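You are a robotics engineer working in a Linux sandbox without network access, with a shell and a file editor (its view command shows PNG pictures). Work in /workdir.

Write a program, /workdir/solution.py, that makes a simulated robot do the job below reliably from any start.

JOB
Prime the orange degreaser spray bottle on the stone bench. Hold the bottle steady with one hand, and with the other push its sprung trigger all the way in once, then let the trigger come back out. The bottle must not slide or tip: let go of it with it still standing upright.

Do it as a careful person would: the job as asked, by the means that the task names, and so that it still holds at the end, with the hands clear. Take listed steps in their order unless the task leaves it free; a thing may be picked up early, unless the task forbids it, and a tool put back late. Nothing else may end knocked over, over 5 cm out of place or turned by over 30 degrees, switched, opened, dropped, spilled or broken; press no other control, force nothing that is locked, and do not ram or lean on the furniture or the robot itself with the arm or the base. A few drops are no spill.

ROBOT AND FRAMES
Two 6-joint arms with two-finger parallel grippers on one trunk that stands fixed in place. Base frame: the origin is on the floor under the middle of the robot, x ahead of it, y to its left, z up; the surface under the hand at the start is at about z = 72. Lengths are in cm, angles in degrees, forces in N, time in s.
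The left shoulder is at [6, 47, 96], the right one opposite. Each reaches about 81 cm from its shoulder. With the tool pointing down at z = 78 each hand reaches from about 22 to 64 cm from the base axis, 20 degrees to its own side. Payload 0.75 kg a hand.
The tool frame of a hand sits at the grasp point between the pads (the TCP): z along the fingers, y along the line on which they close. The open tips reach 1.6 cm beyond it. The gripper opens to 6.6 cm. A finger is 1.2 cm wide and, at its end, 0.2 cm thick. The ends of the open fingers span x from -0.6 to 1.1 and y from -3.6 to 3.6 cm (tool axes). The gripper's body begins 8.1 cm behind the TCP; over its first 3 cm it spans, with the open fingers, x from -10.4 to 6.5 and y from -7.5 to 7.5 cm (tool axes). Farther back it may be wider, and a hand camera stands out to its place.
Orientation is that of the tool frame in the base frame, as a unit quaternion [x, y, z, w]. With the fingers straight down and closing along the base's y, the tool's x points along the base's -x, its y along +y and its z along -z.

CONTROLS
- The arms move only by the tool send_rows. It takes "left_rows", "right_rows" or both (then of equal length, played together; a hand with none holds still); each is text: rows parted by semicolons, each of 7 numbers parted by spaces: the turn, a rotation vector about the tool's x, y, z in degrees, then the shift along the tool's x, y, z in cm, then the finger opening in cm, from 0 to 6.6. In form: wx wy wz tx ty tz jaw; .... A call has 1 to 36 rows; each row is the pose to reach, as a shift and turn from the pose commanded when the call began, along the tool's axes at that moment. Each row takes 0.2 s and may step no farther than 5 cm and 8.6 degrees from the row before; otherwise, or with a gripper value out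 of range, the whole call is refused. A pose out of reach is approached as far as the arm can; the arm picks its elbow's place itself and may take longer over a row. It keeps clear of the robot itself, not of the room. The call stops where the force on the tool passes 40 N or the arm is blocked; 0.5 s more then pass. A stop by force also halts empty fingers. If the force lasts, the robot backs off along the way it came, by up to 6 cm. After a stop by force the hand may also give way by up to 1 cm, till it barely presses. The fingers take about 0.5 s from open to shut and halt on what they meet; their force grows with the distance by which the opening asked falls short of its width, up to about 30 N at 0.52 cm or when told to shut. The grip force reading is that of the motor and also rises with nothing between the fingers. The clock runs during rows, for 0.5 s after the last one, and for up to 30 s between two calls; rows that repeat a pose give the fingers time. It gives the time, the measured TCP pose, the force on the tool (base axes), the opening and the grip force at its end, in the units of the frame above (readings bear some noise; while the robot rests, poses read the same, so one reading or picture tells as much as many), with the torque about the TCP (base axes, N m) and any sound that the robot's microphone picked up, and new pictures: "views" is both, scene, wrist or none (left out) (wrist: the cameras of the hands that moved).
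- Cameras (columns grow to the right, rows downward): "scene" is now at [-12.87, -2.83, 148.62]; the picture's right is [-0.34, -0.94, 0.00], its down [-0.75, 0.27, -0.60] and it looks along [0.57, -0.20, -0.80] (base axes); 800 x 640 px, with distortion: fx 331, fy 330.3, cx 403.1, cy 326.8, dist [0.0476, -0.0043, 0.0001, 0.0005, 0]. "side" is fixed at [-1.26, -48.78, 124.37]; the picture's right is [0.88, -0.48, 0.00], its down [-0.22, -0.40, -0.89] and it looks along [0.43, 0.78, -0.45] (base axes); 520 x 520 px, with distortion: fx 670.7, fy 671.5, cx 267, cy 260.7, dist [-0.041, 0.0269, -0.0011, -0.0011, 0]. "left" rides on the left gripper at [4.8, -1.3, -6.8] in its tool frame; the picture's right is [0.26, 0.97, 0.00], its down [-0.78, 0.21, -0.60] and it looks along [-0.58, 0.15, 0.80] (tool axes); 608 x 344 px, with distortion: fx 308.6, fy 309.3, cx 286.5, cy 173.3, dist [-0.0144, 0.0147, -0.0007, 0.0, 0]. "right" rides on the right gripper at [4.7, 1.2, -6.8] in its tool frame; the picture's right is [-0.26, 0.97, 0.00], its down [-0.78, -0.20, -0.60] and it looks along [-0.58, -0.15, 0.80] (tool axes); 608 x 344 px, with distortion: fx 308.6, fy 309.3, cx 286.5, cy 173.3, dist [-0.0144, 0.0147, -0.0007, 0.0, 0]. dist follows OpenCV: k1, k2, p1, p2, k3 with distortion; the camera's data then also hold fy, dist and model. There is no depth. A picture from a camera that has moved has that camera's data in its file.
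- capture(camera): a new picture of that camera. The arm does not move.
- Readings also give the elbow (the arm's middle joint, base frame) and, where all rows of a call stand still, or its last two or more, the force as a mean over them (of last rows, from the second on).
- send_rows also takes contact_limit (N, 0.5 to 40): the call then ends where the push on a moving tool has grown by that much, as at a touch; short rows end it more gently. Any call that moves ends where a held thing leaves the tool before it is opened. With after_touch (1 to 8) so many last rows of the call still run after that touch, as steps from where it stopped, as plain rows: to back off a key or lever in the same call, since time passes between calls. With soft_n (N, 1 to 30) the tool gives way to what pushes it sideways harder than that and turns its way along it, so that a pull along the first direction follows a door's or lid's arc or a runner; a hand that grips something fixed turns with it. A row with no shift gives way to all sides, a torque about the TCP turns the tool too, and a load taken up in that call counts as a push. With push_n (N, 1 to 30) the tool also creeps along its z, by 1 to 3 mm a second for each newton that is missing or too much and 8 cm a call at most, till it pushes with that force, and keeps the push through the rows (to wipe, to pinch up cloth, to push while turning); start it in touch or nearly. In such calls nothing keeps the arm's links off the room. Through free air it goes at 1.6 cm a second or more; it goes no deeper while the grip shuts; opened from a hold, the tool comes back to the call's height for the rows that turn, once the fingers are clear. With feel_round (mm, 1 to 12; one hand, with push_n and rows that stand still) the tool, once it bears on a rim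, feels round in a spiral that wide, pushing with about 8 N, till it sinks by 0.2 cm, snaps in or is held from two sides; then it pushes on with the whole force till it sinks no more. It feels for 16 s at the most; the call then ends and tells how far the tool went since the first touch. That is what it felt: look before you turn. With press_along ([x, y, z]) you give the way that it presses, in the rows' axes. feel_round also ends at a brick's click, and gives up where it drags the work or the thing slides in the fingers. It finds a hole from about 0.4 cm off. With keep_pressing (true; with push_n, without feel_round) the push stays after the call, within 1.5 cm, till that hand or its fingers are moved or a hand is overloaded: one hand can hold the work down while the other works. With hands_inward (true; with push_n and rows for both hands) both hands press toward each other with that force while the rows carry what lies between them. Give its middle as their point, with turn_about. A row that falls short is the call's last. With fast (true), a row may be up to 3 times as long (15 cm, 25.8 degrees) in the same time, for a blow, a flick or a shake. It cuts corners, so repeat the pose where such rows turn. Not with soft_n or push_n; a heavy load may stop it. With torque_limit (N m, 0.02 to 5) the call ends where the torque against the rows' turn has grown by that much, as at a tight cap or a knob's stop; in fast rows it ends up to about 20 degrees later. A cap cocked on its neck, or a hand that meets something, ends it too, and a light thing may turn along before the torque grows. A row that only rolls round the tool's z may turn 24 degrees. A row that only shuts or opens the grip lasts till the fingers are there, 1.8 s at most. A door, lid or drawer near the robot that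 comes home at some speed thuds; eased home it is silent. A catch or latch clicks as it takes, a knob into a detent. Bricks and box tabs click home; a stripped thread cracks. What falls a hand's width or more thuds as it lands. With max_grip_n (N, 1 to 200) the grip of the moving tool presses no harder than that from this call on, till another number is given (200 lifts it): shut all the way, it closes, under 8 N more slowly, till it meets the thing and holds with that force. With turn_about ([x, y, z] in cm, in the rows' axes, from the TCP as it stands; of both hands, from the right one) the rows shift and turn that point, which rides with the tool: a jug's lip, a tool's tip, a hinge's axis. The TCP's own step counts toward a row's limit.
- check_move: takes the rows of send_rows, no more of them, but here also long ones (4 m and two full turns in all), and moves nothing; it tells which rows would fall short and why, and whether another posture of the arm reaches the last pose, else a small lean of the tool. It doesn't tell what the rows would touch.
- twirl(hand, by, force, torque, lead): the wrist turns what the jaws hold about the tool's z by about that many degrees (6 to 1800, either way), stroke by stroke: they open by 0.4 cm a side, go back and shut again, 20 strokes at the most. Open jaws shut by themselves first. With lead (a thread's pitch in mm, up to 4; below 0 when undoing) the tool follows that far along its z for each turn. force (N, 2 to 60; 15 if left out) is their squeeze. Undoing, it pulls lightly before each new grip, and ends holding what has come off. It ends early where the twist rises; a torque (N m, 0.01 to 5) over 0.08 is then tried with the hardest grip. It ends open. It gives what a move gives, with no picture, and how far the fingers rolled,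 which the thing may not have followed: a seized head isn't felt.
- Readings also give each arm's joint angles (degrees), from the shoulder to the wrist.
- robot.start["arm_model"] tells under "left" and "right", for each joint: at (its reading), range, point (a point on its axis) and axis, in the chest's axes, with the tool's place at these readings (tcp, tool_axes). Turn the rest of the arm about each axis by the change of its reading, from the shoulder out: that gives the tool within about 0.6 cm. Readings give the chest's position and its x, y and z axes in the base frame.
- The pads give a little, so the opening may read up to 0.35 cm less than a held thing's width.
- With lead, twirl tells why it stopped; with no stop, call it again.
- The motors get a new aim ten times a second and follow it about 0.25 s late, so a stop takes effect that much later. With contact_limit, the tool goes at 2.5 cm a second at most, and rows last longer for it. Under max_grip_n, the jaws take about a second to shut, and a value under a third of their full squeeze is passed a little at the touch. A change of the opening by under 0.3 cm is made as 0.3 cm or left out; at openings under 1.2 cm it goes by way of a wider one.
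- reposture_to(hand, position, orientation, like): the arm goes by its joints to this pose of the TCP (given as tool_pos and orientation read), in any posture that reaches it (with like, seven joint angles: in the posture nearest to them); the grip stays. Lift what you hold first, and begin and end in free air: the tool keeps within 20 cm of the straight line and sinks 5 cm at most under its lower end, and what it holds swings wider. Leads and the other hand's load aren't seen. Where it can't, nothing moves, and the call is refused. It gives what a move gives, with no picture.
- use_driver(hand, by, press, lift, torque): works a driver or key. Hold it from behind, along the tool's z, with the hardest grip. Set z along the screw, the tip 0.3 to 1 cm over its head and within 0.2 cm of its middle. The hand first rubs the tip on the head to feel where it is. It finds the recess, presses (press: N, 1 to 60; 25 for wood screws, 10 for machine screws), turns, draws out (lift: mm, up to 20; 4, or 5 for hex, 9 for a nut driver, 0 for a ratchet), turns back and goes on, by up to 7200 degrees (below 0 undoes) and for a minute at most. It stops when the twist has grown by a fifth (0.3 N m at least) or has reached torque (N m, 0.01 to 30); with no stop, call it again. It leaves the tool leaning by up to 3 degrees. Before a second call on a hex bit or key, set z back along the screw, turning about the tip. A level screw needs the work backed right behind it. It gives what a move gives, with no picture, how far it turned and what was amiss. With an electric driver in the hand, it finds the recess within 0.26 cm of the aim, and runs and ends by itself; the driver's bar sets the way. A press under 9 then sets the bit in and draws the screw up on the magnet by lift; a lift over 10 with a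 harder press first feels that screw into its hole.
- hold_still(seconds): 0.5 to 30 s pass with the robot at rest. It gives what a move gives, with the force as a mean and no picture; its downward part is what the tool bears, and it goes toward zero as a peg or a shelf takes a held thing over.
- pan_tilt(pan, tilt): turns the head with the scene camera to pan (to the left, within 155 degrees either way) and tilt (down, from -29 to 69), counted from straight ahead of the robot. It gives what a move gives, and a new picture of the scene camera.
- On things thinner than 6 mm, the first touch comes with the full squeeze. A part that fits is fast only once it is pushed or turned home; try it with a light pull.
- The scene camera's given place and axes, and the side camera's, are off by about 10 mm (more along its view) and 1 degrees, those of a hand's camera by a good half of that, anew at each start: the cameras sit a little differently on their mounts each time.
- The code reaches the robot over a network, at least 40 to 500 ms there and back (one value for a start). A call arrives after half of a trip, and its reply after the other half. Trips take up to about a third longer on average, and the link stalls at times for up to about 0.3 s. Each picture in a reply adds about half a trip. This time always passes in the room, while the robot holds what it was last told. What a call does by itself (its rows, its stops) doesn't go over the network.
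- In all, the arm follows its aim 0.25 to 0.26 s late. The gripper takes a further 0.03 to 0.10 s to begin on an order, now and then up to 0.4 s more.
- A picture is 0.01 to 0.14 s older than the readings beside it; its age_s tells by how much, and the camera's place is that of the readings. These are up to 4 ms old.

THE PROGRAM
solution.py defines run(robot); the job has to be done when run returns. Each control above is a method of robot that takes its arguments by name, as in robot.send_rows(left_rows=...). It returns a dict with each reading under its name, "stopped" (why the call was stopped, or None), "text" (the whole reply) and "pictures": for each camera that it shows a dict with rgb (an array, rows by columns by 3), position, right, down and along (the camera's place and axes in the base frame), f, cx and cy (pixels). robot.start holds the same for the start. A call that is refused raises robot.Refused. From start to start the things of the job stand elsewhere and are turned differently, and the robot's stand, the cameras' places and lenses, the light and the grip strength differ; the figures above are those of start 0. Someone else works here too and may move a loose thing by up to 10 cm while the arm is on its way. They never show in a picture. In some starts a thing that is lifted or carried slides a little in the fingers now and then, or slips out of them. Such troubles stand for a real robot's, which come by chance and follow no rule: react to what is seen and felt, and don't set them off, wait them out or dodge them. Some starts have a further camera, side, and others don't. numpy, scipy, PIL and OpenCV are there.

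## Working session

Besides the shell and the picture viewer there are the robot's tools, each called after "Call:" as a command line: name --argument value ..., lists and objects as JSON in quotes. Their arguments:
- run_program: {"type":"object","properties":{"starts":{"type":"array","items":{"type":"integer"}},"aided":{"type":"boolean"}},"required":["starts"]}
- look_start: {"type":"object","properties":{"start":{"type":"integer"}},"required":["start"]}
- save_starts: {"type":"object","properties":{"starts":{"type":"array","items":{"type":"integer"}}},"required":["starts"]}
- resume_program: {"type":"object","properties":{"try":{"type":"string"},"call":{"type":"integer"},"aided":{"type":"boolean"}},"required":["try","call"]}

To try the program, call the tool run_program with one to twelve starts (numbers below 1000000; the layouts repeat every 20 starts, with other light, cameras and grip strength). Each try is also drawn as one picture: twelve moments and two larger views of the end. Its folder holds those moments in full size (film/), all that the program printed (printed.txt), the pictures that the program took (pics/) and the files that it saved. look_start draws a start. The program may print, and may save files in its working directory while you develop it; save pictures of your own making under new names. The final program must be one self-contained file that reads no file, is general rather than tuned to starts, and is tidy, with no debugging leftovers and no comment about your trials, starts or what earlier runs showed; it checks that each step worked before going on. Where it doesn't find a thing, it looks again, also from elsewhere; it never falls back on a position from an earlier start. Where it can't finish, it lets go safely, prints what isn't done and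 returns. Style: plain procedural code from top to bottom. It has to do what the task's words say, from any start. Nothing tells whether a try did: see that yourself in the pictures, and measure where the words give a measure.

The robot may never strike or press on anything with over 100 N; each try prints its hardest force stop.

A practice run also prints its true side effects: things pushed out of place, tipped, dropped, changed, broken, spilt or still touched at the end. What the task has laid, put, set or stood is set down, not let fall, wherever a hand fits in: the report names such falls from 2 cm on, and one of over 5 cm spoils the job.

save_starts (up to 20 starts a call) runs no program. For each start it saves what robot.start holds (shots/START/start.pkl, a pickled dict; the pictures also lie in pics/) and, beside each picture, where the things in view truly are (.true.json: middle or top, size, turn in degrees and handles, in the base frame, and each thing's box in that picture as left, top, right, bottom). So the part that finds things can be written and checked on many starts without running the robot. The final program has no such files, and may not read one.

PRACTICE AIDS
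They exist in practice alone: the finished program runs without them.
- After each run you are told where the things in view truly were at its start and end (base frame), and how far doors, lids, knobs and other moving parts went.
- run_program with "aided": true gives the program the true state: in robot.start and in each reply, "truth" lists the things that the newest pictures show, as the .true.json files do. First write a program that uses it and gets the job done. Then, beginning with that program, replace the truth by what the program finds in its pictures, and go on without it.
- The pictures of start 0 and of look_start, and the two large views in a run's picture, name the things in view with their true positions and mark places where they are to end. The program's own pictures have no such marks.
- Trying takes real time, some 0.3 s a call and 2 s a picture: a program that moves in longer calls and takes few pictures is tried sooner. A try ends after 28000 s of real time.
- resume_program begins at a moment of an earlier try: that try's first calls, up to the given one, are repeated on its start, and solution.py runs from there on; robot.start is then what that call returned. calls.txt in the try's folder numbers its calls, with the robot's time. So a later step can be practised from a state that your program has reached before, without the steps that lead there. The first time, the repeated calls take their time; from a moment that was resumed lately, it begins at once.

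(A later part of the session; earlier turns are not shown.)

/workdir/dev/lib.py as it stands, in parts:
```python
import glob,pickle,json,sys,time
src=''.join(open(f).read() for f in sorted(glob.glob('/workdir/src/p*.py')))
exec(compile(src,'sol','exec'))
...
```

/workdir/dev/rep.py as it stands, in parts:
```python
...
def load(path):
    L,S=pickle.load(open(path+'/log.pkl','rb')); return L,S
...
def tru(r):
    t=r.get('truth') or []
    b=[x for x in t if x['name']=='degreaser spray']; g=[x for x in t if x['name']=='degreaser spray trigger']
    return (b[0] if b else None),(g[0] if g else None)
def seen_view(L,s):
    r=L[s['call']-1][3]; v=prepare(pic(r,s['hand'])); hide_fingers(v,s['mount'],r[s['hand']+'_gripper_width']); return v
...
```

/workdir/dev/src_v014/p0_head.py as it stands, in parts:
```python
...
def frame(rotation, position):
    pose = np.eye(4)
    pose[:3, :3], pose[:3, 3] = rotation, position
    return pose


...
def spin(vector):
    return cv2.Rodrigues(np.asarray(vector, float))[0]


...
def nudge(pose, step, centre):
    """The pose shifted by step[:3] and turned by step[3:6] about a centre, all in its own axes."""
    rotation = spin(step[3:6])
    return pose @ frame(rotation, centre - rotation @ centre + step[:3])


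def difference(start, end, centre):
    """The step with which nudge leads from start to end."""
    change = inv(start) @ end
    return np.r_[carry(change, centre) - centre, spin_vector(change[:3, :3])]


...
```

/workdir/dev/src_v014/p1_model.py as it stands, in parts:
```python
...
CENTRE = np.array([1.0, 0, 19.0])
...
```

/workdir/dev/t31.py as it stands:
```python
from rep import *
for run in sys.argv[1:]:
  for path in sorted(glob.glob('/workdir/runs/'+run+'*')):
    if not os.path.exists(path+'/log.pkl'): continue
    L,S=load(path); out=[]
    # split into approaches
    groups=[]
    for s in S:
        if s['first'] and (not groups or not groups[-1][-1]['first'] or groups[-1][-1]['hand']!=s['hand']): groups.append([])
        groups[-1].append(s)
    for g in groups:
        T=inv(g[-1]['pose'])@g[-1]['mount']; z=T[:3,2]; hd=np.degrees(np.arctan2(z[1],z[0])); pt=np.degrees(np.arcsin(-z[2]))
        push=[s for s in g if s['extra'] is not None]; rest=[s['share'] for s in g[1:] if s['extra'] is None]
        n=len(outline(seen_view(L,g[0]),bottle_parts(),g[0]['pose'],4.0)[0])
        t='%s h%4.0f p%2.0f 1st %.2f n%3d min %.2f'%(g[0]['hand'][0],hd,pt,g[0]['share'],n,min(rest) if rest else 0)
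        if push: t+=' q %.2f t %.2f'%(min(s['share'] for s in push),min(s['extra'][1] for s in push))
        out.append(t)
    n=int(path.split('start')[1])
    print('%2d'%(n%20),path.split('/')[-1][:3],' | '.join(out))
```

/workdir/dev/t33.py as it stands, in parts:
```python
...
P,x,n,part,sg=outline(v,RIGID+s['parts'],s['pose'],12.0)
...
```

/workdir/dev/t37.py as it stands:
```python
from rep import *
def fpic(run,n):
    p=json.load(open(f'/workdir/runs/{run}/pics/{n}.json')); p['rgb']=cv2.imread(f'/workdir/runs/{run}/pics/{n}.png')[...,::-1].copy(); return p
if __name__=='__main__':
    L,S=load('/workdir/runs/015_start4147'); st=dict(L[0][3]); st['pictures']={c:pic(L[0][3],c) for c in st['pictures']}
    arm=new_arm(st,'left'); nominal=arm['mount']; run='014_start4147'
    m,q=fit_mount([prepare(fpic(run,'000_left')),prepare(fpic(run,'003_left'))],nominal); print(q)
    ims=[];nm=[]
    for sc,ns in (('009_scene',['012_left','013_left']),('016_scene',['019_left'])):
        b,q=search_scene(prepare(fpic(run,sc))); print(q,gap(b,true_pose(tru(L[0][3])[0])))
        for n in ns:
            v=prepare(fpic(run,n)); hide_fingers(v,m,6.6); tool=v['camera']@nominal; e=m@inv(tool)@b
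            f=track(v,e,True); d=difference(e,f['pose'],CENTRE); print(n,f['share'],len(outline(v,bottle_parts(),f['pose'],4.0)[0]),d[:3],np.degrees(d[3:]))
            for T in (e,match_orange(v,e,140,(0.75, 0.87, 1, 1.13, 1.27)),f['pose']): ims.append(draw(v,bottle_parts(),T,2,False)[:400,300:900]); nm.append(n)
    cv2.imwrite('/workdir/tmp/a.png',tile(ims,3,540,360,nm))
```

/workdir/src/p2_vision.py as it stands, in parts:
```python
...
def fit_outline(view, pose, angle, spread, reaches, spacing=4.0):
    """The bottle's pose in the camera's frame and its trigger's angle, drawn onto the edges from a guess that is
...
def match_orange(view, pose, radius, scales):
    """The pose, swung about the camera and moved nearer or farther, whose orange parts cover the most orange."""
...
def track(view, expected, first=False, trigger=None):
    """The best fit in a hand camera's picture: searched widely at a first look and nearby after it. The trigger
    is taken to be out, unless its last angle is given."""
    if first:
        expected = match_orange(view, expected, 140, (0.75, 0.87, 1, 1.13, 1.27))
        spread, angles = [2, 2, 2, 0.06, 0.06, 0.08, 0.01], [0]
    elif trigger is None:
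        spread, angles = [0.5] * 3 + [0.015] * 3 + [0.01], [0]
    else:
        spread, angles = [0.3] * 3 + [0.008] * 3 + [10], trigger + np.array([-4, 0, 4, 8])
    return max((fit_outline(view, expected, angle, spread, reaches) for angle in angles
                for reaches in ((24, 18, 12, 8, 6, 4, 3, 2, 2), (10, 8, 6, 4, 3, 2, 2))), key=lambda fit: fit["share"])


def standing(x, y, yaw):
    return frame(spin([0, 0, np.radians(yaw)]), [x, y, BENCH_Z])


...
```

View /workdir/tmp/a.png

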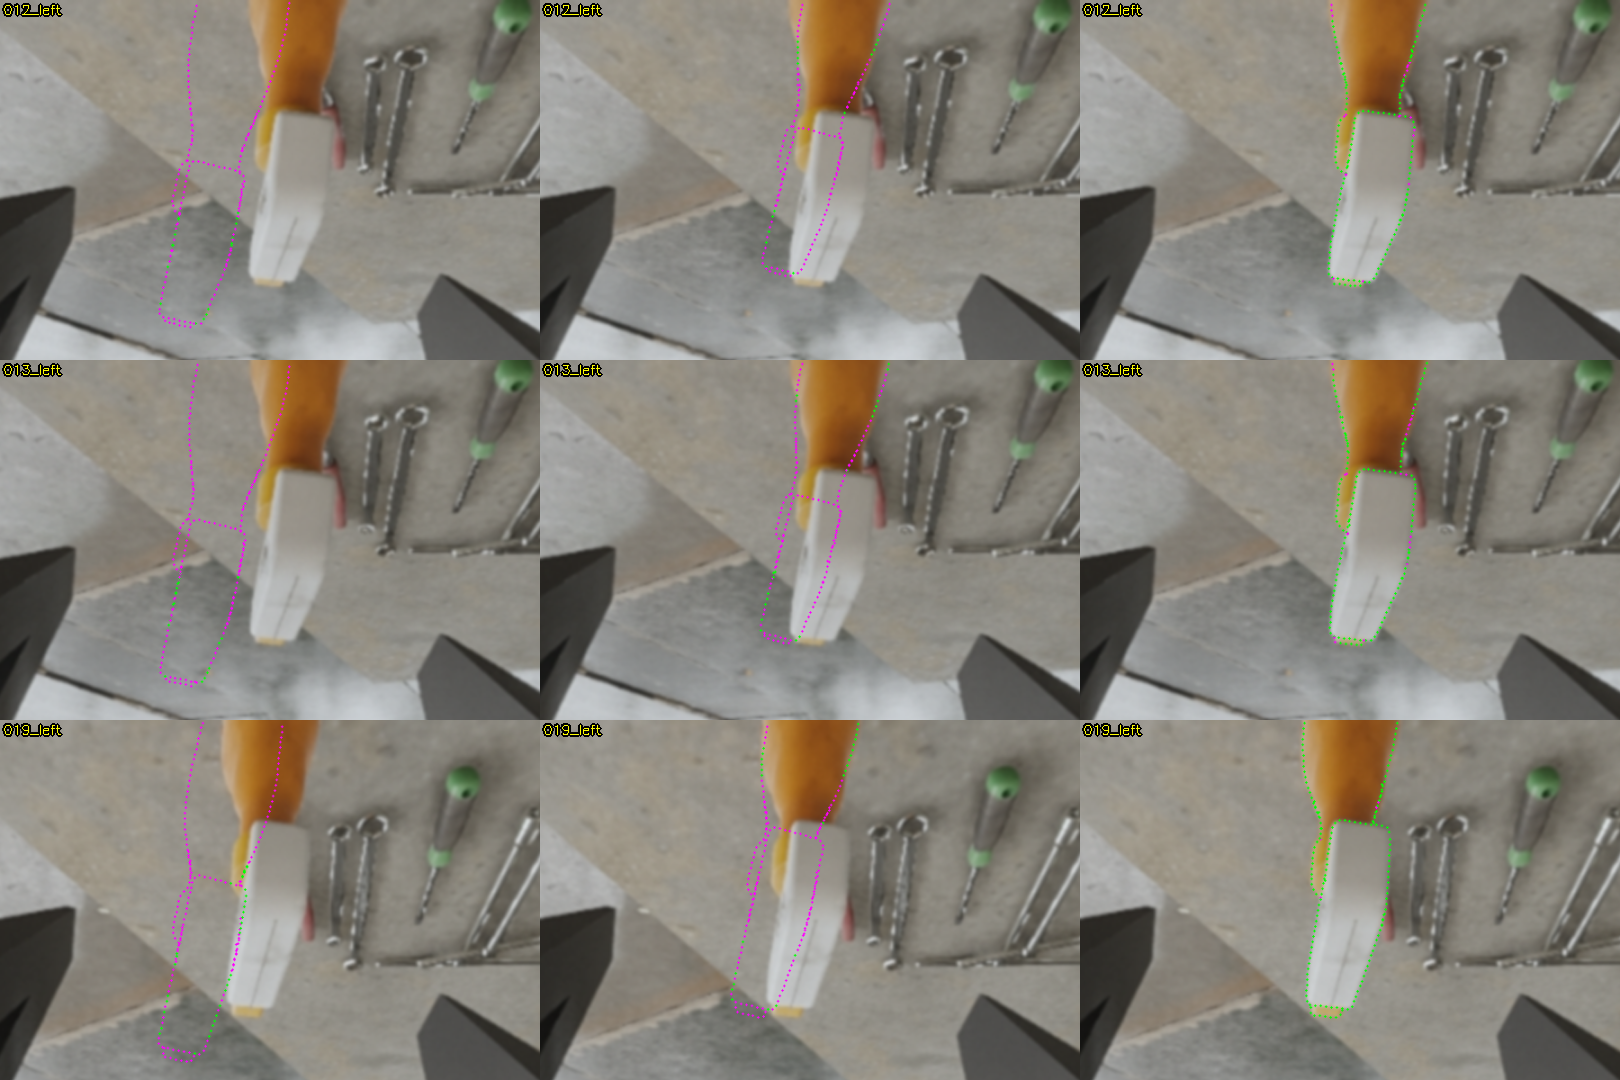

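```bash
cd /workdir/dev && sed 's#/workdir/src/p#/workdir/dev/src_v014/p#' lib.py > /tmp/lib_old.py && mkdir -p /tmp/old && cp /tmp/lib_old.py /tmp/old/lib.py && cp rep.py t37.py /tmp/old/ && (cd /tmp/old && python t37.py); cat > t38.py <<'EOF'
# Monte Carlo of first looks
from rep import *
from multiprocessing import Pool
cv2.setNumThreads(1)
exec(open('/workdir/dev/variants.py').read())
def one(a):
    path,name=a; L,S=load(path); out=[]; rng=np.random.default_rng(len(L)); f_=globals()[name]
    for s in S:
        if not s['first'] or s['share']<0.65: continue
        v=seen_view(L,s); truth=fit_outline(v,s['pose'],0,[2,2,2,.06,.06,.08,.01],(4,3,2,2))['pose']
        for k in range(N):
            cam=frame(spin(rng.normal(0,np.radians(3),3)),rng.normal(0,.7,3))
            e=cam@nudge(truth,np.r_[rng.normal(0,1.5,2),0,0,0,rng.normal(0,np.radians(3))],CENTRE)
            t=time.time(); f=f_(v,e); d=difference(truth,f['pose'],CENTRE); j=difference(e,f['pose'],CENTRE)
            out.append((path.split('/')[-1],s['call']-1,f['share'],norm(d[:3]),np.degrees(norm(d[3:])),norm(j[:3]),np.degrees(norm(j[3:])),time.time()-t))
    return out
N=3
if __name__=='__main__':
    paths=[p[:-8] for r in ('011','012','013','015') for p in sorted(glob.glob('/workdir/runs/%s*/log.pkl'%r))]
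    for name in sys.argv[1:]:
        R=sum(Pool(2).map(one,[(p,name) for p in paths]),[]); a=np.array([r[2:] for r in R])
        acc=(a[:,0]>.55)&(a[:,3]<7.5)&(a[:,4]<15); wrong=(a[:,1]>1.8)|(a[:,2]>10)
        print(name,len(R),'rejected',(~acc).sum(),'accepted but wrong',(acc&wrong).sum(),'time %.2f'%a[:,5].mean(),'err',np.percentile(a[acc,1],[50,90,99]),np.percentile(a[acc,2],[50,90,99]))
        for r,c,w in zip(R,acc,wrong):
            if not c or w: print('  ',r[0],r[1],np.round(r[2:7],2))
EOF
cat > variants.py <<'EOF'
def base(v,e): return track(v,e,True)
EOF
time python t38.py base
```

```text
0.9814814814814815
0.8415240891037269 (np.float64(1.6632654049653894), np.float64(0.9423204487842137))
012_left 0.436633177250821 113 [ 5.16  4.75 -7.07] [-0.29  3.86  6.57]
013_left 0.8687831304130867 123 [-2.37  3.49 -2.12] [-3.7   3.65  6.35]
0.843391301205837 (np.float64(1.6657086861911912), np.float64(0.9218168436360339))
019_left 0.9236101826107304 130 [-2.7   2.31 -1.59] [-4.24  4.11  5.07]
base 261 rejected 2 accepted but wrong 0 time 0.15 err [0.04 0.12 0.26] [0.18 0.5  1.1 ]
   011_start1013 9 [ 0.54  0.34  9.81  5.77 11.68]
   013_start264 14 [ 0.26  4.19 12.59  5.76  8.03]
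real	0m23.094s
user	0m42.991s
sys	0m0.677s
```

```bash
cd /workdir/dev && cat > variants.py <<'EOF'
def base(v,e): return track(v,e,True)
SP=[2, 2, 2, 0.06, 0.06, 0.08, 0.01]
def best(v,gs): return max((fit_outline(v,g,0,SP,re) for g in gs for re in ((24, 18, 12, 8, 6, 4, 3, 2, 2), (10, 8, 6, 4, 3, 2, 2))),key=lambda f:f['share'])
def scales(v,e): return best(v,[match_orange(v,e,140,[s]) for s in (0.75, 0.87, 1, 1.13, 1.27)])
def yaws(v,e): return best(v,[match_orange(v,nudge(e,np.r_[0,0,0,0,0,y],CENTRE),140,(0.75, 0.87, 1, 1.13, 1.27)) for y in (0,-.12,.12)])
def rolls(v,e): return best(v,[match_orange(v,frame(spin([0,0,y]),[0,0,0])@e,140,(0.75, 0.87, 1, 1.13, 1.27)) for y in (0,-.1,.1)])
EOF
sed -i 's/^N=3/N=10/; s/np.radians(3),3)/np.radians(3.5),3)/' t38.py; time python t38.py base scales rolls 2>&1 | cut -c1-150
```

```text
base 870 rejected 7 accepted but wrong 0 time 0.15 err [0.03 0.13 0.3 ] [0.17 0.53 1.16]
   011_start1013 9 [ 0.4   2.88  9.72  5.03 11.67]
   011_start176 25 [ 0.29  9.72 15.41 13.29 21.91]
   011_start730016 9 [ 0.84  0.02  0.18  7.59 12.49]
   011_start730016 25 [ 0.87  0.09  0.37  5.34 18.14]
   012_start57 9 [ 0.49  5.88 10.22  7.88 11.56]
   012_start730016 9 [0.42 1.07 8.64 3.98 9.23]
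   013_start221 30 [0.36 4.04 5.58 4.67 6.22]
scales 870 rejected 3 accepted but wrong 0 time 0.65 err [0.06 0.21 0.49] [0.2  0.61 1.29]
   011_start176 25 [0.86 0.04 0.29 8.55 6.93]
   011_start730016 9 [ 0.84  0.02  0.18  7.59 12.49]
   011_start730016 25 [ 0.87  0.19  0.52  5.32 18.  ]
rolls 870 rejected 3 accepted but wrong 0 time 0.40 err [0.03 0.14 0.36] [0.18 0.54 1.22]
   011_start176 25 [0.86 0.03 0.42 8.56 6.99]
   011_start730016 9 [ 0.84  0.02  0.18  7.59 12.49]
   011_start730016 25 [ 0.88  0.09  0.52  5.34 18.04]
real	9m6.296s
user	17m36.618s
sys	0m3.283s
```

```bash
cd /workdir && python - <<'EOF'
f='/workdir/src/p2_vision.py'; s=open(f).read()
old=s[s.index("    if first:\n        expected = match_orange"):s.index("def standing(")]
new='''    if first:
        guesses = [(match_orange(view, frame(spin([0, 0, roll]), [0, 0, 0]) @ expected, 140,
                                 (0.75, 0.87, 1, 1.13, 1.27)), 0) for roll in (0, -0.1, 0.1)]
        spread = [2, 2, 2, 0.06, 0.06, 0.08, 0.01]
    elif trigger is None:
        guesses, spread = [(expected, 0)], [0.5] * 3 + [0.015] * 3 + [0.01]
    else:
        guesses, spread = [(expected, trigger + more) for more in (-4, 0, 4, 8)], [0.3] * 3 + [0.008] * 3 + [10]
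    return max((fit_outline(view, pose, angle, spread, reaches) for pose, angle in guesses
                for reaches in ((24, 18, 12, 8, 6, 4, 3, 2, 2), (10, 8, 6, 4, 3, 2, 2))), key=lambda fit: fit["share"])


'''
open(f,'w').write(s.replace(old,new))
EOF
cd dev && python t37.py && cat sum.py && cd .. && bash dev/build.sh
```

```text
0.9814814814814815
0.8569396527217759 (np.float64(1.6556589166288853), np.float64(0.8495285709367085))
012_left 0.883543455577616 125 [-2.28  3.51 -2.14] [-3.69  3.48  6.18]
013_left 0.8613507504778997 123 [-2.31  3.51 -2.13] [-3.69  3.47  6.16]
0.8563746489445152 (np.float64(1.6596002985120373), np.float64(0.8406962331335762))
019_left 0.9272679783869527 131 [-2.66  2.33 -1.61] [-4.33  4.05  5.03]
from rep import *
for run in sys.argv[1:]:
  for path in sorted(glob.glob('/workdir/runs/'+run+'*'),key=lambda p:(p.split('_')[0],int(p.split('start')[-1]))):
    if not os.path.exists(path+'/log.pkl'): continue
    L,S=load(path); o=[path.split('/')[-1]]
    ph=[s['hand'] for s in S if s['extra'] is not None]
    if not ph: print(o,'no push'); continue
    h=ph[-1]; k=[x for x in HANDS if x!=h][0]
    tb=[(i,tru(x[3])) for i,x in enumerate(L) if tru(x[3])[0]]
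    ij=[i for i,x in enumerate(L) if 'take_hold>set_jaw' in x[0]][-2]
    if tb:
        i0=max([i for i,x in enumerate(L) if 'find_bottle' in x[0] and i<ij]); c0=[b for i,(b,g) in tb if i<=i0][-1]
        d=[(norm(np.subtract(b['centre'],c0['centre'])[:2]),b['tilt'],abs((b['yaw']-c0['yaw']+180)%360-180)) for i,(b,g) in tb if i>=i0]
        o+=['move %.1f/%.1f tilt %d yaw %d'%(max(x[0] for x in d),d[-1][0],max(x[1] for x in d),max(x[2] for x in d))]
    F=lambda hand,key:max([norm(x[3][hand+'_wrist_force']) for x in L if key in x[0]]+[0])
    o+=['w%.2f'%L[ij+1][3][k+'_gripper_width'],'F come %.0f,%.0f push %.0f,%.0f back %.0f'%(F(k,'come_in'),F(h,'come_in'),F(k,'push_in'),F(h,'push_in'),max(F(k,'withdraw'),F(h,'withdraw')))]
    J=lambda s:norm(difference(s['expected'],s['pose'],CENTRE)[:3])
    o+=['q %.2f %.2f jump %.1f %.1f'%(min(s['share'] for s in S if s['extra'] is None),min(s['share'] for s in S if s['extra'] is not None),max(J(s) for s in S if s['first']),max(J(s) for s in S if not s['first']))]
    P=[s for s in S if s['extra'] is not None]; tips=[]
    for s in P[:-1]:
        T=inv(s['pose'])@s['mount']; tips.append(carry(T,TIP+[0,np.sign(T[0,1])*3.3,0]))
    tips=np.array(tips); z=T[:3,2]
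    o+=['slant %.0f'%np.degrees(np.arctan2(-z[0],abs(z[1]))),'y %.2f..%.2f z %.2f..%.2f'%((tips[:,1]*np.sign(z[1])).min(),(tips[:,1]*np.sign(z[1])).max(),tips[:,2].min(),tips[:,2].max()),'n',len(P),'tq %.2f'%min(s['extra'][1] for s in P)]
    o+=['ang',' '.join('%.1f'%s['extra'][0]+('/%.1f'%tru(L[s['call']-1][3])[1]['now'] if tru(L[s['call']-1][3])[1] else '') for s in P[-3:-1]),'f %.0f'%max(x[3]['state']['force'] for x in L if 'state' in x[3])]
    print(*o)
```

Call:
run_program --starts '[4063,5003,5023,5010,5031,5052,5073,5094,5115,5136,5157,5178]' --aided true

```text
start 4063: the program ran to its end; ended at 146 s after 79 calls; force stops 0; side effects: none; picture: runs/016_start4063/film.png
truly, at the start (base frame, cm): degreaser spray middle [49.2, 10.9, 83.2], turned 57.0 degrees; degreaser spray trigger middle [47.6, 8.3, 90.0], turned to -0.0 degrees (shut 0.0, open 20.0); cover bolt middle [55.0, 25.4, 72.4], turned -26.0 degrees; cover bolt middle [57.0, 32.4, 72.4], turned 51.0 degrees; flywheel nut middle [62.5, 28.5, 72.5], turned -70.0 degrees; bent holding rod middle [63.9, 20.6, 72.3], turned -152.0 degrees; pliers middle [61.7, -6.8, 72.8], turned 160.0 degrees; magneto cover middle [71.0, 44.3, 74.6], turned -104.0 degrees; small ring spanner middle [64.9, -3.2, 72.4], turned 157.0 degrees; flat screwdriver middle [64.8, 6.0, 73.1], turned -24.0 degrees; puller bolt middle [75.5, 17.5, 77.9], turned to 0.0 degrees (shut 0.0, open 1440.0); cover bolt middle [55.6, 58.9, 72.4], turned -9.0 degrees; puller spindle middle [75.5, 17.5, 75.6], slid to 0.0 (shut 0.0, open 0.6); long ring spanner middle [67.7, -1.8, 72.4], turned 156.0 degrees; flywheel puller middle [75.5, 17.5, 74.0], turned -90.0 degrees; cover bolt middle [79.4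, 32.1, 72.4], turned 91.0 degrees
truly, at the end (base frame, cm): degreaser spray middle [49.3, 10.9, 83.2], turned 57.0 degrees; degreaser spray trigger middle [47.7, 8.3, 90.0], turned to -0.0 degrees (shut 0.0, open 20.0)
truly, parts that move: degreaser spray trigger turns from 0 (shut) to 20 (open) degrees: -0 at the start, -0 to 20 on the way, -0 at the end; puller bolt turns from 0 (shut) to 1440 (open) degrees: 0 at the start, 0 to 0 on the way, 0 at the end; puller spindle slides from 0 (shut) to 6 (open) mm: 0 at the start, 0 to 0 on the way, 0 at the end
Primed. The bottle stands upright, 0.7 cm from where it was found.

start 5003: the program ran to its end; ended at 135 s after 80 calls; force stops 0; side effects: none; picture: runs/016_start5003/film.png
truly, at the start (base frame, cm): degreaser spray middle [49.2, 10.9, 83.2], turned 57.0 degrees; degreaser spray trigger middle [47.6, 8.3, 90.0], turned to -0.0 degrees (shut 0.0, open 20.0); cover bolt middle [55.0, 25.4, 72.4], turned -26.0 degrees; cover bolt middle [57.0, 32.4, 72.4], turned 51.0 degrees; flywheel nut middle [62.5, 28.5, 72.5], turned -70.0 degrees; bent holding rod middle [63.9, 20.6, 72.3], turned -152.0 degrees; magneto cover middle [71.0, 44.3, 74.6], turned -104.0 degrees; cover bolt middle [55.6, 58.9, 72.4], turned -9.0 degrees; pliers middle [61.7, -6.8, 72.8], turned 160.0 degrees; puller bolt middle [75.5, 17.5, 77.9], turned to 0.0 degrees (shut 0.0, open 1440.0); flat screwdriver middle [64.8, 6.0, 73.1], turned -24.0 degrees; puller spindle middle [75.5, 17.5, 75.6], slid to 0.0 (shut 0.0, open 0.6); small ring spanner middle [64.8, -3.3, 72.4], turned 157.0 degrees; flywheel puller middle [75.5, 17.5, 74.0], turned -90.0 degrees; cover bolt middle [60.0, 61.8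, 72.4], turned -49.0 degrees; cover bolt middle [79.4, 32.1, 72.4], turned 91.0 degrees
truly, at the end (base frame, cm): degreaser spray middle [49.2, 10.9, 83.2], turned 57.0 degrees; degreaser spray trigger middle [47.5, 8.3, 90.0], turned to -0.0 degrees (shut 0.0, open 20.0)
truly, parts that move: degreaser spray trigger turns from 0 (shut) to 20 (open) degrees: -0 at the start, -0 to 20 on the way, -0 at the end; puller bolt turns from 0 (shut) to 1440 (open) degrees: 0 at the start, 0 to 0 on the way, 0 at the end; puller spindle slides from 0 (shut) to 6 (open) mm: 0 at the start, 0 to 0 on the way, 0 at the end
Primed. The bottle stands upright, 0.0 cm from where it was found.

start 5023: the program ran to its end; ended at 142 s after 82 calls; force stops 0; side effects: none; picture: runs/016_start5023/film.png
truly, at the start (base frame, cm): degreaser spray middle [49.2, 10.9, 83.2], turned 57.0 degrees; degreaser spray trigger middle [47.6, 8.3, 90.0], turned to -0.0 degrees (shut 0.0, open 20.0); cover bolt middle [55.0, 25.4, 72.4], turned -26.0 degrees; cover bolt middle [57.0, 32.4, 72.4], turned 51.0 degrees; flywheel nut middle [62.5, 28.5, 72.5], turned -70.0 degrees; bent holding rod middle [63.9, 20.6, 72.3], turned -152.0 degrees; magneto cover middle [71.0, 44.3, 74.6], turned -104.0 degrees; pliers middle [61.7, -6.8, 72.8], turned 160.0 degrees; cover bolt middle [55.6, 58.9, 72.4], turned -9.0 degrees; puller bolt middle [75.5, 17.5, 77.9], turned to 0.0 degrees (shut 0.0, open 1440.0); small ring spanner middle [64.8, -3.3, 72.4], turned 157.0 degrees; flat screwdriver middle [64.8, 6.0, 73.1], turned -24.0 degrees; puller spindle middle [75.5, 17.5, 75.6], slid to 0.0 (shut 0.0, open 0.6); flywheel puller middle [75.5, 17.5, 74.0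], turned -90.0 degrees; long ring spanner middle [67.7, -1.8, 72.4], turned 156.0 degrees; cover bolt middle [79.4, 32.1, 72.4], turned 91.0 degrees
truly, at the end (base frame, cm): degreaser spray middle [49.3, 10.9, 83.2], turned 57.0 degrees; degreaser spray trigger middle [47.6, 8.3, 90.0], turned to -0.0 degrees (shut 0.0, open 20.0)
truly, parts that move: degreaser spray trigger turns from 0 (shut) to 20 (open) degrees: -0 at the start, -0 to 20 on the way, -0 at the end; puller bolt turns from 0 (shut) to 1440 (open) degrees: 0 at the start, 0 to 0 on the way, 0 at the end; puller spindle slides from 0 (shut) to 6 (open) mm: 0 at the start, 0 to 0 on the way, 0 at the end
Primed. The bottle stands upright, 0.0 cm from where it was found.

start 5010: the program ran to its end; ended at 153 s after 86 calls; force stops 0; side effects: none; picture: runs/016_start5010/film.png
truly, at the start (base frame, cm): degreaser spray middle [36.4, 0.7, 83.2], turned 38.0 degrees; degreaser spray trigger middle [34.0, -1.2, 90.0], turned to -0.0 degrees (shut 0.0, open 20.0); cover bolt middle [50.0, 30.4, 72.4], turned -26.0 degrees; flat screwdriver middle [59.8, 11.0, 73.1], turned -24.0 degrees; cover bolt middle [52.1, 37.4, 72.4], turned 51.0 degrees; bent holding rod middle [58.9, 25.6, 72.3], turned -152.0 degrees; flywheel nut middle [57.5, 33.5, 72.5], turned -70.0 degrees; small ring spanner middle [59.9, 1.7, 72.4], turned 157.0 degrees; pliers middle [56.7, -1.8, 72.8], turned 160.0 degrees; long ring spanner middle [62.7, 3.2, 72.4], turned 156.0 degrees; puller bolt middle [70.5, 22.5, 77.9], turned to 0.0 degrees (shut 0.0, open 1440.0); puller spindle middle [70.5, 22.5, 75.6], slid to 0.0 (shut 0.0, open 0.6); flywheel puller middle [70.5, 22.5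, 74.0], turned -90.0 degrees; short t-spanner middle [68.2, 16.4, 73.0], turned -117.0 degrees; long t-spanner middle [67.5, 14.1, 72.7], turned -115.0 degrees
truly, at the end (base frame, cm): degreaser spray middle [36.4, 0.7, 83.2], turned 39.0 degrees; degreaser spray trigger middle [34.0, -1.2, 90.0], turned to -0.0 degrees (shut 0.0, open 20.0); cover bolt middle [50.0, 30.4, 72.4], turned -26.0 degrees; cover bolt middle [52.1, 37.4, 72.4], turned 51.0 degrees
truly, parts that move: degreaser spray trigger turns from 0 (shut) to 20 (open) degrees: -0 at the start, -0 to 20 on the way, -0 at the end; puller bolt turns from 0 (shut) to 1440 (open) degrees: 0 at the start, 0 to 0 on the way, 0 at the end; puller spindle slides from 0 (shut) to 6 (open) mm: 0 at the start, 0 to 0 on the way, 0 at the end
Primed. The bottle stands upright, 0.2 cm from where it was found.

start 5031: the program ran to its end; ended at 140 s after 79 calls; force stops 0; side effects: none; picture: runs/016_start5031/film.png
truly, at the start (base frame, cm): degreaser spray middle [35.0, 16.6, 83.2], turned -8.0 degrees; degreaser spray trigger middle [31.9, 17.0, 90.0], turned to -0.0 degrees (shut 0.0, open 20.0); cover bolt middle [50.0, 30.4, 72.4], turned -26.0 degrees; cover bolt middle [52.1, 37.4, 72.4], turned 51.0 degrees; flywheel nut middle [57.5, 33.5, 72.5], turned -70.0 degrees; bent holding rod middle [58.9, 25.6, 72.3], turned -152.0 degrees; flat screwdriver middle [59.8, 11.0, 73.1], turned -24.0 degrees; pliers middle [56.7, -1.8, 72.8], turned 160.0 degrees; magneto cover middle [66.0, 49.3, 74.6], turned -104.0 degrees; puller bolt middle [70.5, 22.5, 77.9], turned to 0.0 degrees (shut 0.0, open 1440.0); small ring spanner middle [59.9, 1.7, 72.4], turned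 157.0 degrees; puller spindle middle [70.5, 22.5, 75.6], slid to 0.0 (shut 0.0, open 0.6)
truly, at the end (base frame, cm): degreaser spray middle [34.9, 16.7, 83.2], turned -8.0 degrees; degreaser spray trigger middle [31.9, 17.1, 90.0], turned to -0.0 degrees (shut 0.0, open 20.0); cover bolt middle [50.0, 30.4, 72.4], turned -26.0 degrees; cover bolt middle [52.1, 37.4, 72.4], turned 51.0 degrees
truly, parts that move: degreaser spray trigger turns from 0 (shut) to 20 (open) degrees: -0 at the start, -0 to 20 on the way, -0 at the end; puller bolt turns from 0 (shut) to 1440 (open) degrees: 0 at the start, 0 to 0 on the way, 0 at the end; puller spindle slides from 0 (shut) to 6 (open) mm: 0 at the start, 0 to 0 on the way, 0 at the end
Primed. The bottle stands upright, 0.2 cm from where it was found.

start 5052: the program ran to its end; ended at 142 s after 85 calls; force stops 0; side effects: none; picture: runs/016_start5052/film.png
truly, at the start (base frame, cm): degreaser spray middle [35.2, 5.7, 83.2], turned -42.0 degrees; degreaser spray trigger middle [32.9, 7.7, 90.0], turned to -0.0 degrees (shut 0.0, open 20.0); cover bolt middle [50.0, 25.4, 72.4], turned -26.0 degrees; cover bolt middle [52.0, 32.4, 72.4], turned 51.0 degrees; flywheel nut middle [57.5, 28.5, 72.5], turned -70.0 degrees; bent holding rod middle [58.9, 20.6, 72.3], turned -152.0 degrees; flat screwdriver middle [59.8, 6.0, 73.1], turned -24.0 degrees; pliers middle [56.7, -6.8, 72.8], turned 160.0 degrees; small ring spanner middle [59.8, -3.3, 72.4], turned 157.0 degrees; puller bolt middle [70.5, 17.5, 77.9], turned to 0.0 degrees (shut 0.0, open 1440.0); long ring spanner middle [62.7, -1.8, 72.4], turned 156.0 degrees; puller spindle middle [70.5, 17.5, 75.6], slid to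 0.0 (shut 0.0, open 0.6); flywheel puller middle [70.5, 17.5, 74.0], turned -90.0 degrees; short t-spanner middle [68.2, 11.4, 73.0], turned -117.0 degrees; long t-spanner middle [67.5, 9.1, 72.7], turned -115.0 degrees; magneto cover middle [66.0, 44.3, 74.6], turned -104.0 degrees
truly, at the end (base frame, cm): degreaser spray middle [35.1, 5.7, 83.2], turned -42.0 degrees; degreaser spray trigger middle [32.8, 7.8, 90.0], turned to -0.0 degrees (shut 0.0, open 20.0); cover bolt middle [52.0, 32.4, 72.4], turned 51.0 degrees; cover bolt middle [50.0, 25.4, 72.4], turned -26.0 degrees
truly, parts that move: degreaser spray trigger turns from 0 (shut) to 20 (open) degrees: -0 at the start, -0 to 20 on the way, -0 at the end; puller bolt turns from 0 (shut) to 1440 (open) degrees: 0 at the start, 0 to 0 on the way, 0 at the end; puller spindle slides from 0 (shut) to 6 (open) mm: 0 at the start, 0 to 0 on the way, 0 at the end
Primed. The bottle stands upright, 0.1 cm from where it was found.

start 5073: the program ran to its end; ended at 132 s after 87 calls; force stops 0; side effects: none; picture: runs/016_start5073/film.png
truly, at the start (base frame, cm): degreaser spray middle [39.9, -3.9, 83.2], turned -167.0 degrees; degreaser spray trigger middle [42.9, -3.2, 90.0], turned to -0.0 degrees (shut 0.0, open 20.0); flat screwdriver middle [59.8, 6.0, 73.1], turned -24.0 degrees; cover bolt middle [50.0, 25.4, 72.4], turned -26.0 degrees; pliers middle [56.7, -6.8, 72.8], turned 160.0 degrees; small ring spanner middle [59.8, -3.3, 72.4], turned 157.0 degrees; long ring spanner middle [62.7, -1.8, 72.4], turned 156.0 degrees; bent holding rod middle [58.9, 20.6, 72.3], turned -152.0 degrees; cover bolt middle [52.0, 32.4, 72.4], turned 51.0 degrees;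 flywheel nut middle [57.5, 28.5, 72.5], turned -70.0 degrees; puller bolt middle [70.5, 17.5, 77.9], turned to 0.0 degrees (shut 0.0, open 1440.0)
truly, at the end (base frame, cm): degreaser spray middle [39.9, -4.0, 83.2], turned -168.0 degrees; degreaser spray trigger middle [42.9, -3.3, 90.0], turned to -0.0 degrees (shut 0.0, open 20.0); cover bolt middle [52.0, 32.4, 72.4], turned 51.0 degrees; cover bolt middle [50.0, 25.4, 72.4], turned -26.0 degrees
truly, parts that move: degreaser spray trigger turns from 0 (shut) to 20 (open) degrees: -0 at the start, -0 to 20 on the way, -0 at the end; puller bolt turns from 0 (shut) to 1440 (open) degrees: 0 at the start, 0 to 0 on the way, 0 at the end; puller spindle slides from 0 (shut) to 6 (open) mm: 0 at the start, 0 to 0 on the way, 0 at the end
Primed. The bottle stands upright, 0.1 cm from where it was found.

start 5094: the program ran to its end; ended at 142 s after 90 calls; force stops 0; side effects: none; picture: runs/016_start5094/film.png
truly, at the start (base frame, cm): degreaser spray middle [35.6, -7.6, 83.2], turned -22.0 degrees; degreaser spray trigger middle [32.8, -6.4, 90.0], turned to -0.0 degrees (shut 0.0, open 20.0); flat screwdriver middle [59.8, 6.0, 73.1], turned -24.0 degrees; pliers middle [56.7, -6.8, 72.8], turned 160.0 degrees; small ring spanner middle [59.8, -3.3, 72.4], turned 157.0 degrees; cover bolt middle [50.0, 25.4, 72.4], turned -26.0 degrees; long ring spanner middle [62.7, -1.8, 72.4], turned 156.0 degrees; bent holding rod middle [58.9, 20.6, 72.3], turned -152.0 degrees; cover bolt middle [52.0, 32.4, 72.4], turned 51.0 degrees; flywheel nut middle [57.5, 28.5, 72.5], turned -70.0 degrees; puller bolt middle [70.5, 17.5, 77.9], turned to 0.0 degrees (shut 0.0, open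 1440.0); short t-spanner middle [68.2, 11.4, 73.0], turned -117.0 degrees; long t-spanner middle [67.5, 9.1, 72.7], turned -115.0 degrees; puller spindle middle [70.5, 17.5, 75.6], slid to 0.0 (shut 0.0, open 0.6); flywheel puller middle [70.5, 17.5, 74.0], turned -90.0 degrees
truly, at the end (base frame, cm): degreaser spray middle [35.6, -7.6, 83.2], turned -23.0 degrees; degreaser spray trigger middle [32.8, -6.4, 90.0], turned to -0.0 degrees (shut 0.0, open 20.0); cover bolt middle [52.0, 32.4, 72.4], turned 51.0 degrees; cover bolt middle [50.0, 25.4, 72.4], turned -26.0 degrees
truly, parts that move: degreaser spray trigger turns from 0 (shut) to 20 (open) degrees: -0 at the start, -0 to 20 on the way, -0 at the end; puller bolt turns from 0 (shut) to 1440 (open) degrees: 0 at the start, 0 to 0 on the way, 0 at the end; puller spindle slides from 0 (shut) to 6 (open) mm: 0 at the start, 0 to 0 on the way, 0 at the end
Primed. The bottle stands upright, 0.1 cm from where it was found.

start 5115: the program ran to its end; ended at 198 s after 100 calls; force stops 0; side effects: none; picture: runs/016_start5115/film.png
truly, at the start (base frame, cm): degreaser spray middle [36.9, -9.5, 83.2], turned 107.0 degrees; degreaser spray trigger middle [37.8, -12.4, 90.0], turned to -0.0 degrees (shut 0.0, open 20.0); flat screwdriver middle [59.8, 6.0, 73.1], turned -24.0 degrees; pliers middle [56.7, -6.8, 72.8], turned 160.0 degrees; cover bolt middle [50.0, 25.4, 72.4], turned -26.0 degrees; small ring spanner middle [59.9, -3.2, 72.4], turned 157.0 degrees; long ring spanner middle [62.7, -1.8, 72.4], turned 156.0 degrees; bent holding rod middle [58.9, 20.6, 72.3], turned -152.0 degrees; cover bolt middle [52.0, 32.4, 72.4], turned 51.0 degrees; flywheel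 nut middle [57.5, 28.5, 72.5], turned -70.0 degrees; puller bolt middle [70.5, 17.5, 77.9], turned to 0.0 degrees (shut 0.0, open 1440.0); short t-spanner middle [68.2, 11.4, 73.0], turned -117.0 degrees; puller spindle middle [70.5, 17.5, 75.6], slid to 0.0 (shut 0.0, open 0.6); long t-spanner middle [67.5, 9.2, 72.7], turned -115.0 degrees; flywheel puller middle [70.5, 17.5, 74.0], turned -90.0 degrees
truly, at the end (base frame, cm): degreaser spray middle [36.7, -9.3, 83.2], turned 106.0 degrees; degreaser spray trigger middle [37.6, -12.3, 90.0], turned to -0.0 degrees (shut 0.0, open 20.0); cover bolt middle [52.0, 32.4, 72.4], turned 51.0 degrees; cover bolt middle [50.0, 25.4, 72.4], turned -26.0 degrees
truly, parts that move: degreaser spray trigger turns from 0 (shut) to 20 (open) degrees: -0 at the start, -0 to 20 on the way, -0 at the end; puller bolt turns from 0 (shut) to 1440 (open) degrees: 0 at the start, 0 to 0 on the way, 0 at the end; puller spindle slides from 0 (shut) to 6 (open) mm: 0 at the start, 0 to 0 on the way, 0 at the end
Primed. The bottle stands upright, 0.3 cm from where it was found.

start 5136: the program ran to its end; ended at 129 s after 83 calls; force stops 0; side effects: none; picture: runs/016_start5136/film.png
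truly, at the start (base frame, cm): degreaser spray middle [33.2, -15.2, 83.2], turned -78.0 degrees; degreaser spray trigger middle [32.6, -12.2, 90.0], turned to -0.0 degrees (shut 0.0, open 20.0); flat screwdriver middle [54.8, 1.0, 73.1], turned -24.0 degrees; pliers middle [51.7, -11.8, 72.8], turned 160.0 degrees; small ring spanner middle [54.9, -8.2, 72.4], turned 157.0 degrees; long ring spanner middle [57.7, -6.8, 72.4], turned 156.0 degrees; cover bolt middle [45.0, 20.4, 72.4], turned -26.0 degrees; bent holding rod middle [53.9, 15.6, 72.3], turned -152.0 degrees; cover bolt middle [47.0, 27.4, 72.4], turned 51.0 degrees; flywheel nut middle [52.5, 23.5, 72.5], turned -70.0 degrees; short t-spanner middle [63.2, 6.4, 73.0], turned -117.0 degrees; long t-spanner middle [62.5, 4.2, 72.7], turned -115.0 degrees; puller bolt middle [65.5, 12.5, 77.9], turned to 0.0 degrees (shut 0.0, open 1440.0); puller spindle middle [65.5, 12.5, 75.6], slid to 0.0 (shut 0.0, open 0.6); flywheel puller middle [65.5, 12.5, 74.0], turned -90.0 degrees
truly, at the end (base frame, cm): degreaser spray middle [33.3, -15.3, 83.2], turned -77.0 degrees; degreaser spray trigger middle [32.6, -12.3, 90.0], turned to -0.0 degrees (shut 0.0, open 20.0); cover bolt middle [45.6, 53.9, 72.4], turned -9.0 degrees; cover bolt middle [47.0, 27.4, 72.4], turned 51.0 degrees; cover bolt middle [45.0, 20.4, 72.4], turned -26.0 degrees; cover bolt middle [50.0, 56.8, 72.4], turned -49.0 degrees
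truly, parts that move: degreaser spray trigger turns from 0 (shut) to 20 (open) degrees: -0 at the start, -0 to 20 on the way, -0 at the end; puller bolt turns from 0 (shut) to 1440 (open) degrees: 0 at the start, 0 to 0 on the way, 0 at the end; puller spindle slides from 0 (shut) to 6 (open) mm: 0 at the start, 0 to 0 on the way, 0 at the end
Primed. The bottle stands upright, 0.2 cm from where it was found.

start 5157: the program ran to its end; ended at 183 s after 94 calls; force stops 0; side effects: none; picture: runs/016_start5157/film.png
truly, at the start (base frame, cm): degreaser spray middle [40.9, 6.3, 83.2], turned 15.0 degrees; degreaser spray trigger middle [37.9, 5.5, 90.0], turned to -0.0 degrees (shut 0.0, open 20.0); cover bolt middle [55.0, 30.4, 72.4], turned -26.0 degrees; cover bolt middle [57.0, 37.4, 72.4], turned 51.0 degrees; flywheel nut middle [62.5, 33.5, 72.5], turned -70.0 degrees; bent holding rod middle [63.9, 25.6, 72.3], turned -152.0 degrees; flat screwdriver middle [64.8, 11.0, 73.1], turned -24.0 degrees; puller bolt middle [75.5, 22.5, 77.9], turned to 0.0 degrees (shut 0.0, open 1440.0); puller spindle middle [75.5, 22.5, 75.6], slid to 0.0 (shut 0.0, open 0.6); flywheel puller middle [75.5, 22.5, 74.0], turned -90.0 degrees; magneto cover middle [71.0, 49.3, 74.6], turned -104.0 degrees; short t-spanner middle [73.2, 16.4, 73.0], turned -117.0 degrees; pliers middle [61.7, -1.8, 72.8], turned 160.0 degrees; small ring spanner middle [64.9, 1.8, 72.4], turned 157.0 degrees; long ring spanner middle [67.7, 3.2, 72.4], turned 156.0 degrees; long t-spanner middle [72.5, 14.2, 72.7], turned -115.0 degrees
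truly, at the end (base frame, cm): degreaser spray middle [40.9, 6.3, 83.2], turned 16.0 degrees; degreaser spray trigger middle [37.9, 5.5, 90.0], turned to -0.0 degrees (shut 0.0, open 20.0)
truly, parts that move: degreaser spray trigger turns from 0 (shut) to 20 (open) degrees: -0 at the start, -0 to 20 on the way, -0 at the end; puller bolt turns from 0 (shut) to 1440 (open) degrees: 0 at the start, 0 to 0 on the way, 0 at the end; puller spindle slides from 0 (shut) to 6 (open) mm: 0 at the start, 0 to 0 on the way, 0 at the end
Primed. The bottle stands upright, 0.1 cm from where it was found.

start 5178: the program ran to its end; ended at 141 s after 84 calls; force stops 0; side effects: none; picture: runs/016_start5178/film.png
truly, at the start (base frame, cm): degreaser spray middle [34.5, -3.0, 83.2], turned 43.0 degrees; degreaser spray trigger middle [32.3, -5.1, 90.0], turned to -0.0 degrees (shut 0.0, open 20.0); cover bolt middle [50.0, 20.4, 72.4], turned -26.0 degrees; cover bolt middle [52.0, 27.4, 72.4], turned 51.0 degrees; pliers middle [56.7, -11.8, 72.8], turned 160.0 degrees; flywheel nut middle [57.5, 23.5, 72.5], turned -70.0 degrees; bent holding rod middle [58.9, 15.6, 72.3], turned -152.0 degrees; flat screwdriver middle [59.8, 1.0, 73.1], turned -24.0 degrees; small ring spanner middle [59.8, -8.3, 72.4], turned 157.0 degrees
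truly, at the end (base frame, cm): degreaser spray middle [34.5, -3.0, 83.2], turned 44.0 degrees; degreaser spray trigger middle [32.3, -5.1, 90.0], turned to -0.0 degrees (shut 0.0, open 20.0); cover bolt middle [50.6, 53.9, 72.4], turned -9.0 degrees; cover bolt middle [52.0, 27.4, 72.4], turned 51.0 degrees
truly, parts that move: degreaser spray trigger turns from 0 (shut) to 20 (open) degrees: -0 at the start, -0 to 20 on the way, -0 at the end; puller bolt turns from 0 (shut) to 1440 (open) degrees: 0 at the start, 0 to 0 on the way, 0 at the end; puller spindle slides from 0 (shut) to 6 (open) mm: 0 at the start, 0 to 0 on the way, 0 at the end
Primed. The bottle stands upright, 0.0 cm from where it was found.
```

```bash
cd /workdir/dev && python sum.py 016; python t31.py 016 | sort -n
```

```text
016_start4063 move 0.4/0.1 tilt 2 yaw 0 w2.77 F come 18,19 push 18,17 back 21 q 0.70 0.69 jump 6.4 0.6 slant 70 y -0.09..0.03 z 16.28..16.86 n 11 tq 0.86 ang 21.1/20.0 21.1/20.0 f 2
016_start5003 move 0.3/0.0 tilt 1 yaw 1 w2.76 F come 17,19 push 21,26 back 21 q 0.73 0.68 jump 2.3 0.9 slant 70 y -0.22..-0.10 z 16.07..16.58 n 14 tq 0.89 ang 21.2/20.0 21.3/20.0 f 4
016_start5010 move 0.2/0.0 tilt 1 yaw 1 w2.76 F come 14,16 push 23,25 back 18 q 0.72 0.75 jump 1.2 0.4 slant 47 y 0.08..0.48 z 16.29..16.50 n 16 tq 0.64 ang 20.5/20.0 20.5/20.0 f 11
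016_start5023 move 0.4/0.1 tilt 1 yaw 1 w2.77 F come 16,18 push 23,19 back 21 q 0.75 0.67 jump 4.6 0.6 slant 70 y -0.18..-0.08 z 16.14..16.79 n 13 tq 0.87 ang 21.3/20.0 21.6/20.0 f 3
016_start5031 move 0.1/0.1 tilt 0 yaw 1 w2.38 F come 14,21 push 24,22 back 22 q 0.82 0.78 jump 0.7 0.6 slant 22 y 0.21..0.28 z 16.30..16.52 n 13 tq 0.56 ang 20.4/20.0 20.3/20.0 f 9
016_start5052 move 0.2/0.1 tilt 1 yaw 1 w2.75 F come 16,14 push 23,23 back 19 q 0.80 0.79 jump 3.3 0.7 slant 46 y 0.26..0.46 z 16.41..16.69 n 16 tq 0.85 ang 20.6/20.0 20.5/20.0 f 13
016_start5073 move 0.1/0.1 tilt 0 yaw 1 w2.37 F come 18,18 push 17,19 back 22 q 0.81 0.78 jump 2.3 0.4 slant 34 y 0.13..0.25 z 16.42..16.66 n 14 tq 0.90 ang 20.7/20.0 20.7/20.0 f 9
016_start5094 move 0.1/0.0 tilt 0 yaw 1 w2.36 F come 21,17 push 24,21 back 19 q 0.81 0.81 jump 3.6 0.4 slant 37 y 0.22..0.38 z 16.46..16.68 n 16 tq 0.85 ang 20.4/20.0 20.5/20.0 f 12
016_start5115 move 0.3/0.3 tilt 1 yaw 1 w2.39 F come 21,14 push 26,19 back 21 q 0.75 0.79 jump 3.4 1.3 slant 47 y 0.15..0.25 z 16.30..16.66 n 19 tq 0.89 ang 20.2/20.0 20.3/20.0 f 12
016_start5136 move 0.1/0.1 tilt 0 yaw 1 w2.38 F come 15,24 push 16,24 back 25 q 0.79 0.75 jump 3.3 0.4 slant 64 y -0.17..0.18 z 16.17..16.59 n 13 tq 0.83 ang 20.3/19.9 20.4/20.0 f 6
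016_start5157 move 0.1/0.0 tilt 0 yaw 1 w2.38 F come 23,14 push 25,20 back 24 q 0.81 0.80 jump 4.2 0.4 slant 37 y 0.29..0.39 z 16.47..16.73 n 18 tq 0.84 ang 20.2/20.0 20.3/20.0 f 13
016_start5178 move 0.1/0.0 tilt 1 yaw 1 w2.75 F come 15,13 push 21,19 back 17 q 0.72 0.78 jump 1.9 0.5 slant 46 y 0.24..0.35 z 16.35..16.69 n 16 tq 0.81 ang 20.3/20.0 20.3/20.0 f 10
 3 016 l h  35 p12 1st 0.78 n179 min 0.70 | r h 149 p 9 1st 0.79 n169 min 0.75 q 0.69 t 0.86
 3 016 l h  35 p12 1st 0.82 n177 min 0.75 | r h 149 p10 1st 0.77 n177 min 0.76 q 0.67 t 0.87
 3 016 l h  35 p12 1st 0.85 n189 min 0.75 | r h 149 p10 1st 0.80 n171 min 0.73 q 0.68 t 0.89
10 016 l h  50 p12 1st 0.85 n214 min 0.72 | r h-130 p10 1st 0.86 n214 min 0.77 q 0.75 t 0.64
11 016 l h-179 p71 1st 0.90 n137 min 0.88 | r h-108 p11 1st 0.93 n226 min 0.82 q 0.78 t 0.56
12 016 r h -50 p12 1st 0.90 n187 min 0.81 | l h 130 p10 1st 0.86 n207 min 0.80 q 0.79 t 0.85
13 016 r h  -0 p60 1st 0.88 n145 min 0.86 | l h-119 p10 1st 0.89 n208 min 0.81 q 0.78 t 0.90
14 016 r h 180 p59 1st 0.85 n144 min 0.88 | l h 119 p10 1st 0.81 n215 min 0.83 q 0.81 t 0.85
15 016 l h  -0 p50 1st 0.75 n151 min 0.76 | r h 141 p21 1st 0.81 n170 min 0.80 q 0.79 t 0.89
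16 016 r h   1 p60 1st 0.90 n160 min 0.89 | l h 149 p20 1st 0.86 n168 min 0.79 q 0.75 t 0.83
17 016 l h-179 p60 1st 0.81 n132 min 0.91 | r h-120 p11 1st 0.93 n189 min 0.83 q 0.80 t 0.84
18 016 l h  50 p12 1st 0.84 n209 min 0.72 | r h-129 p10 1st 0.88 n205 min 0.81 q 0.78 t 0.81
```

```bash
cd /workdir/dev && cat > t39.py <<'EOF'
from rep import *
for run in sys.argv[1:]:
  for path in sorted(glob.glob('/workdir/runs/'+run+'*')):
    L,S=load(path); P=[s for s in S if s['extra'] is not None][:-1]
    f=lambda s:'%.1f/%s(%.0f)'%(s['extra'][0],(tru(L[s['call']-1][3])[1] or {}).get('now'),[x[3]['state']['force'] for x in L[:s['call']] if 'state' in x[3]][-1])
    print(path.split('start')[-1],'%.1f'%P[0]['extra'][0],*map(f,P[-6:]))
EOF
python t39.py 016
```

```text
4063 0.6 6.0/5.3(0) 10.1/9.3(0) 14.9/14.2(0) 19.8/18.8(0) 21.1/20.0(0) 21.1/20.0(1)
5003 0.9 12.2/10.8(1) 15.5/14.4(2) 19.6/18.6(2) 20.9/19.9(3) 21.2/20.0(3) 21.3/20.0(4)
5010 0.0 10.3/9.4(9) 14.3/13.6(10) 18.1/17.4(10) 20.3/19.7(10) 20.5/20.0(11) 20.5/20.0(10)
5023 1.0 13.2/10.9(0) 17.3/15.4(0) 17.7/16.5(0) 20.8/19.5(0) 21.3/20.0(1) 21.6/20.0(2)
5031 -0.3 7.3/7.4(7) 9.9/9.8(8) 16.0/15.8(8) 20.3/20.0(7) 20.4/20.0(8) 20.3/20.0(9)
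5052 0.1 10.7/10.6(8) 13.4/13.3(9) 15.6/15.3(10) 19.6/19.2(11) 20.6/20.0(12) 20.5/20.0(13)
5073 0.4 12.9/12.6(6) 15.8/15.2(6) 17.9/17.5(7) 20.7/20.0(7) 20.7/20.0(8) 20.7/20.0(9)
5094 0.3 12.7/12.2(9) 15.8/15.3(10) 18.9/18.5(11) 20.5/20.0(11) 20.4/20.0(12) 20.5/20.0(12)
5115 0.6 12.4/12.1(9) 15.7/15.7(10) 17.2/17.3(10) 19.6/19.6(11) 20.2/20.0(11) 20.3/20.0(12)
5136 2.4 15.4/15.2(3) 16.8/16.4(4) 18.1/17.7(4) 19.9/19.5(4) 20.3/19.9(5) 20.4/20.0(6)
5157 0.1 16.0/15.8(10) 16.9/16.6(11) 18.2/17.9(11) 20.4/20.0(11) 20.2/20.0(12) 20.3/20.0(13)
5178 -0.1 13.3/13.4(6) 17.4/17.4(7) 19.4/19.2(8) 20.4/20.0(8) 20.3/20.0(9) 20.3/20.0(10)
```

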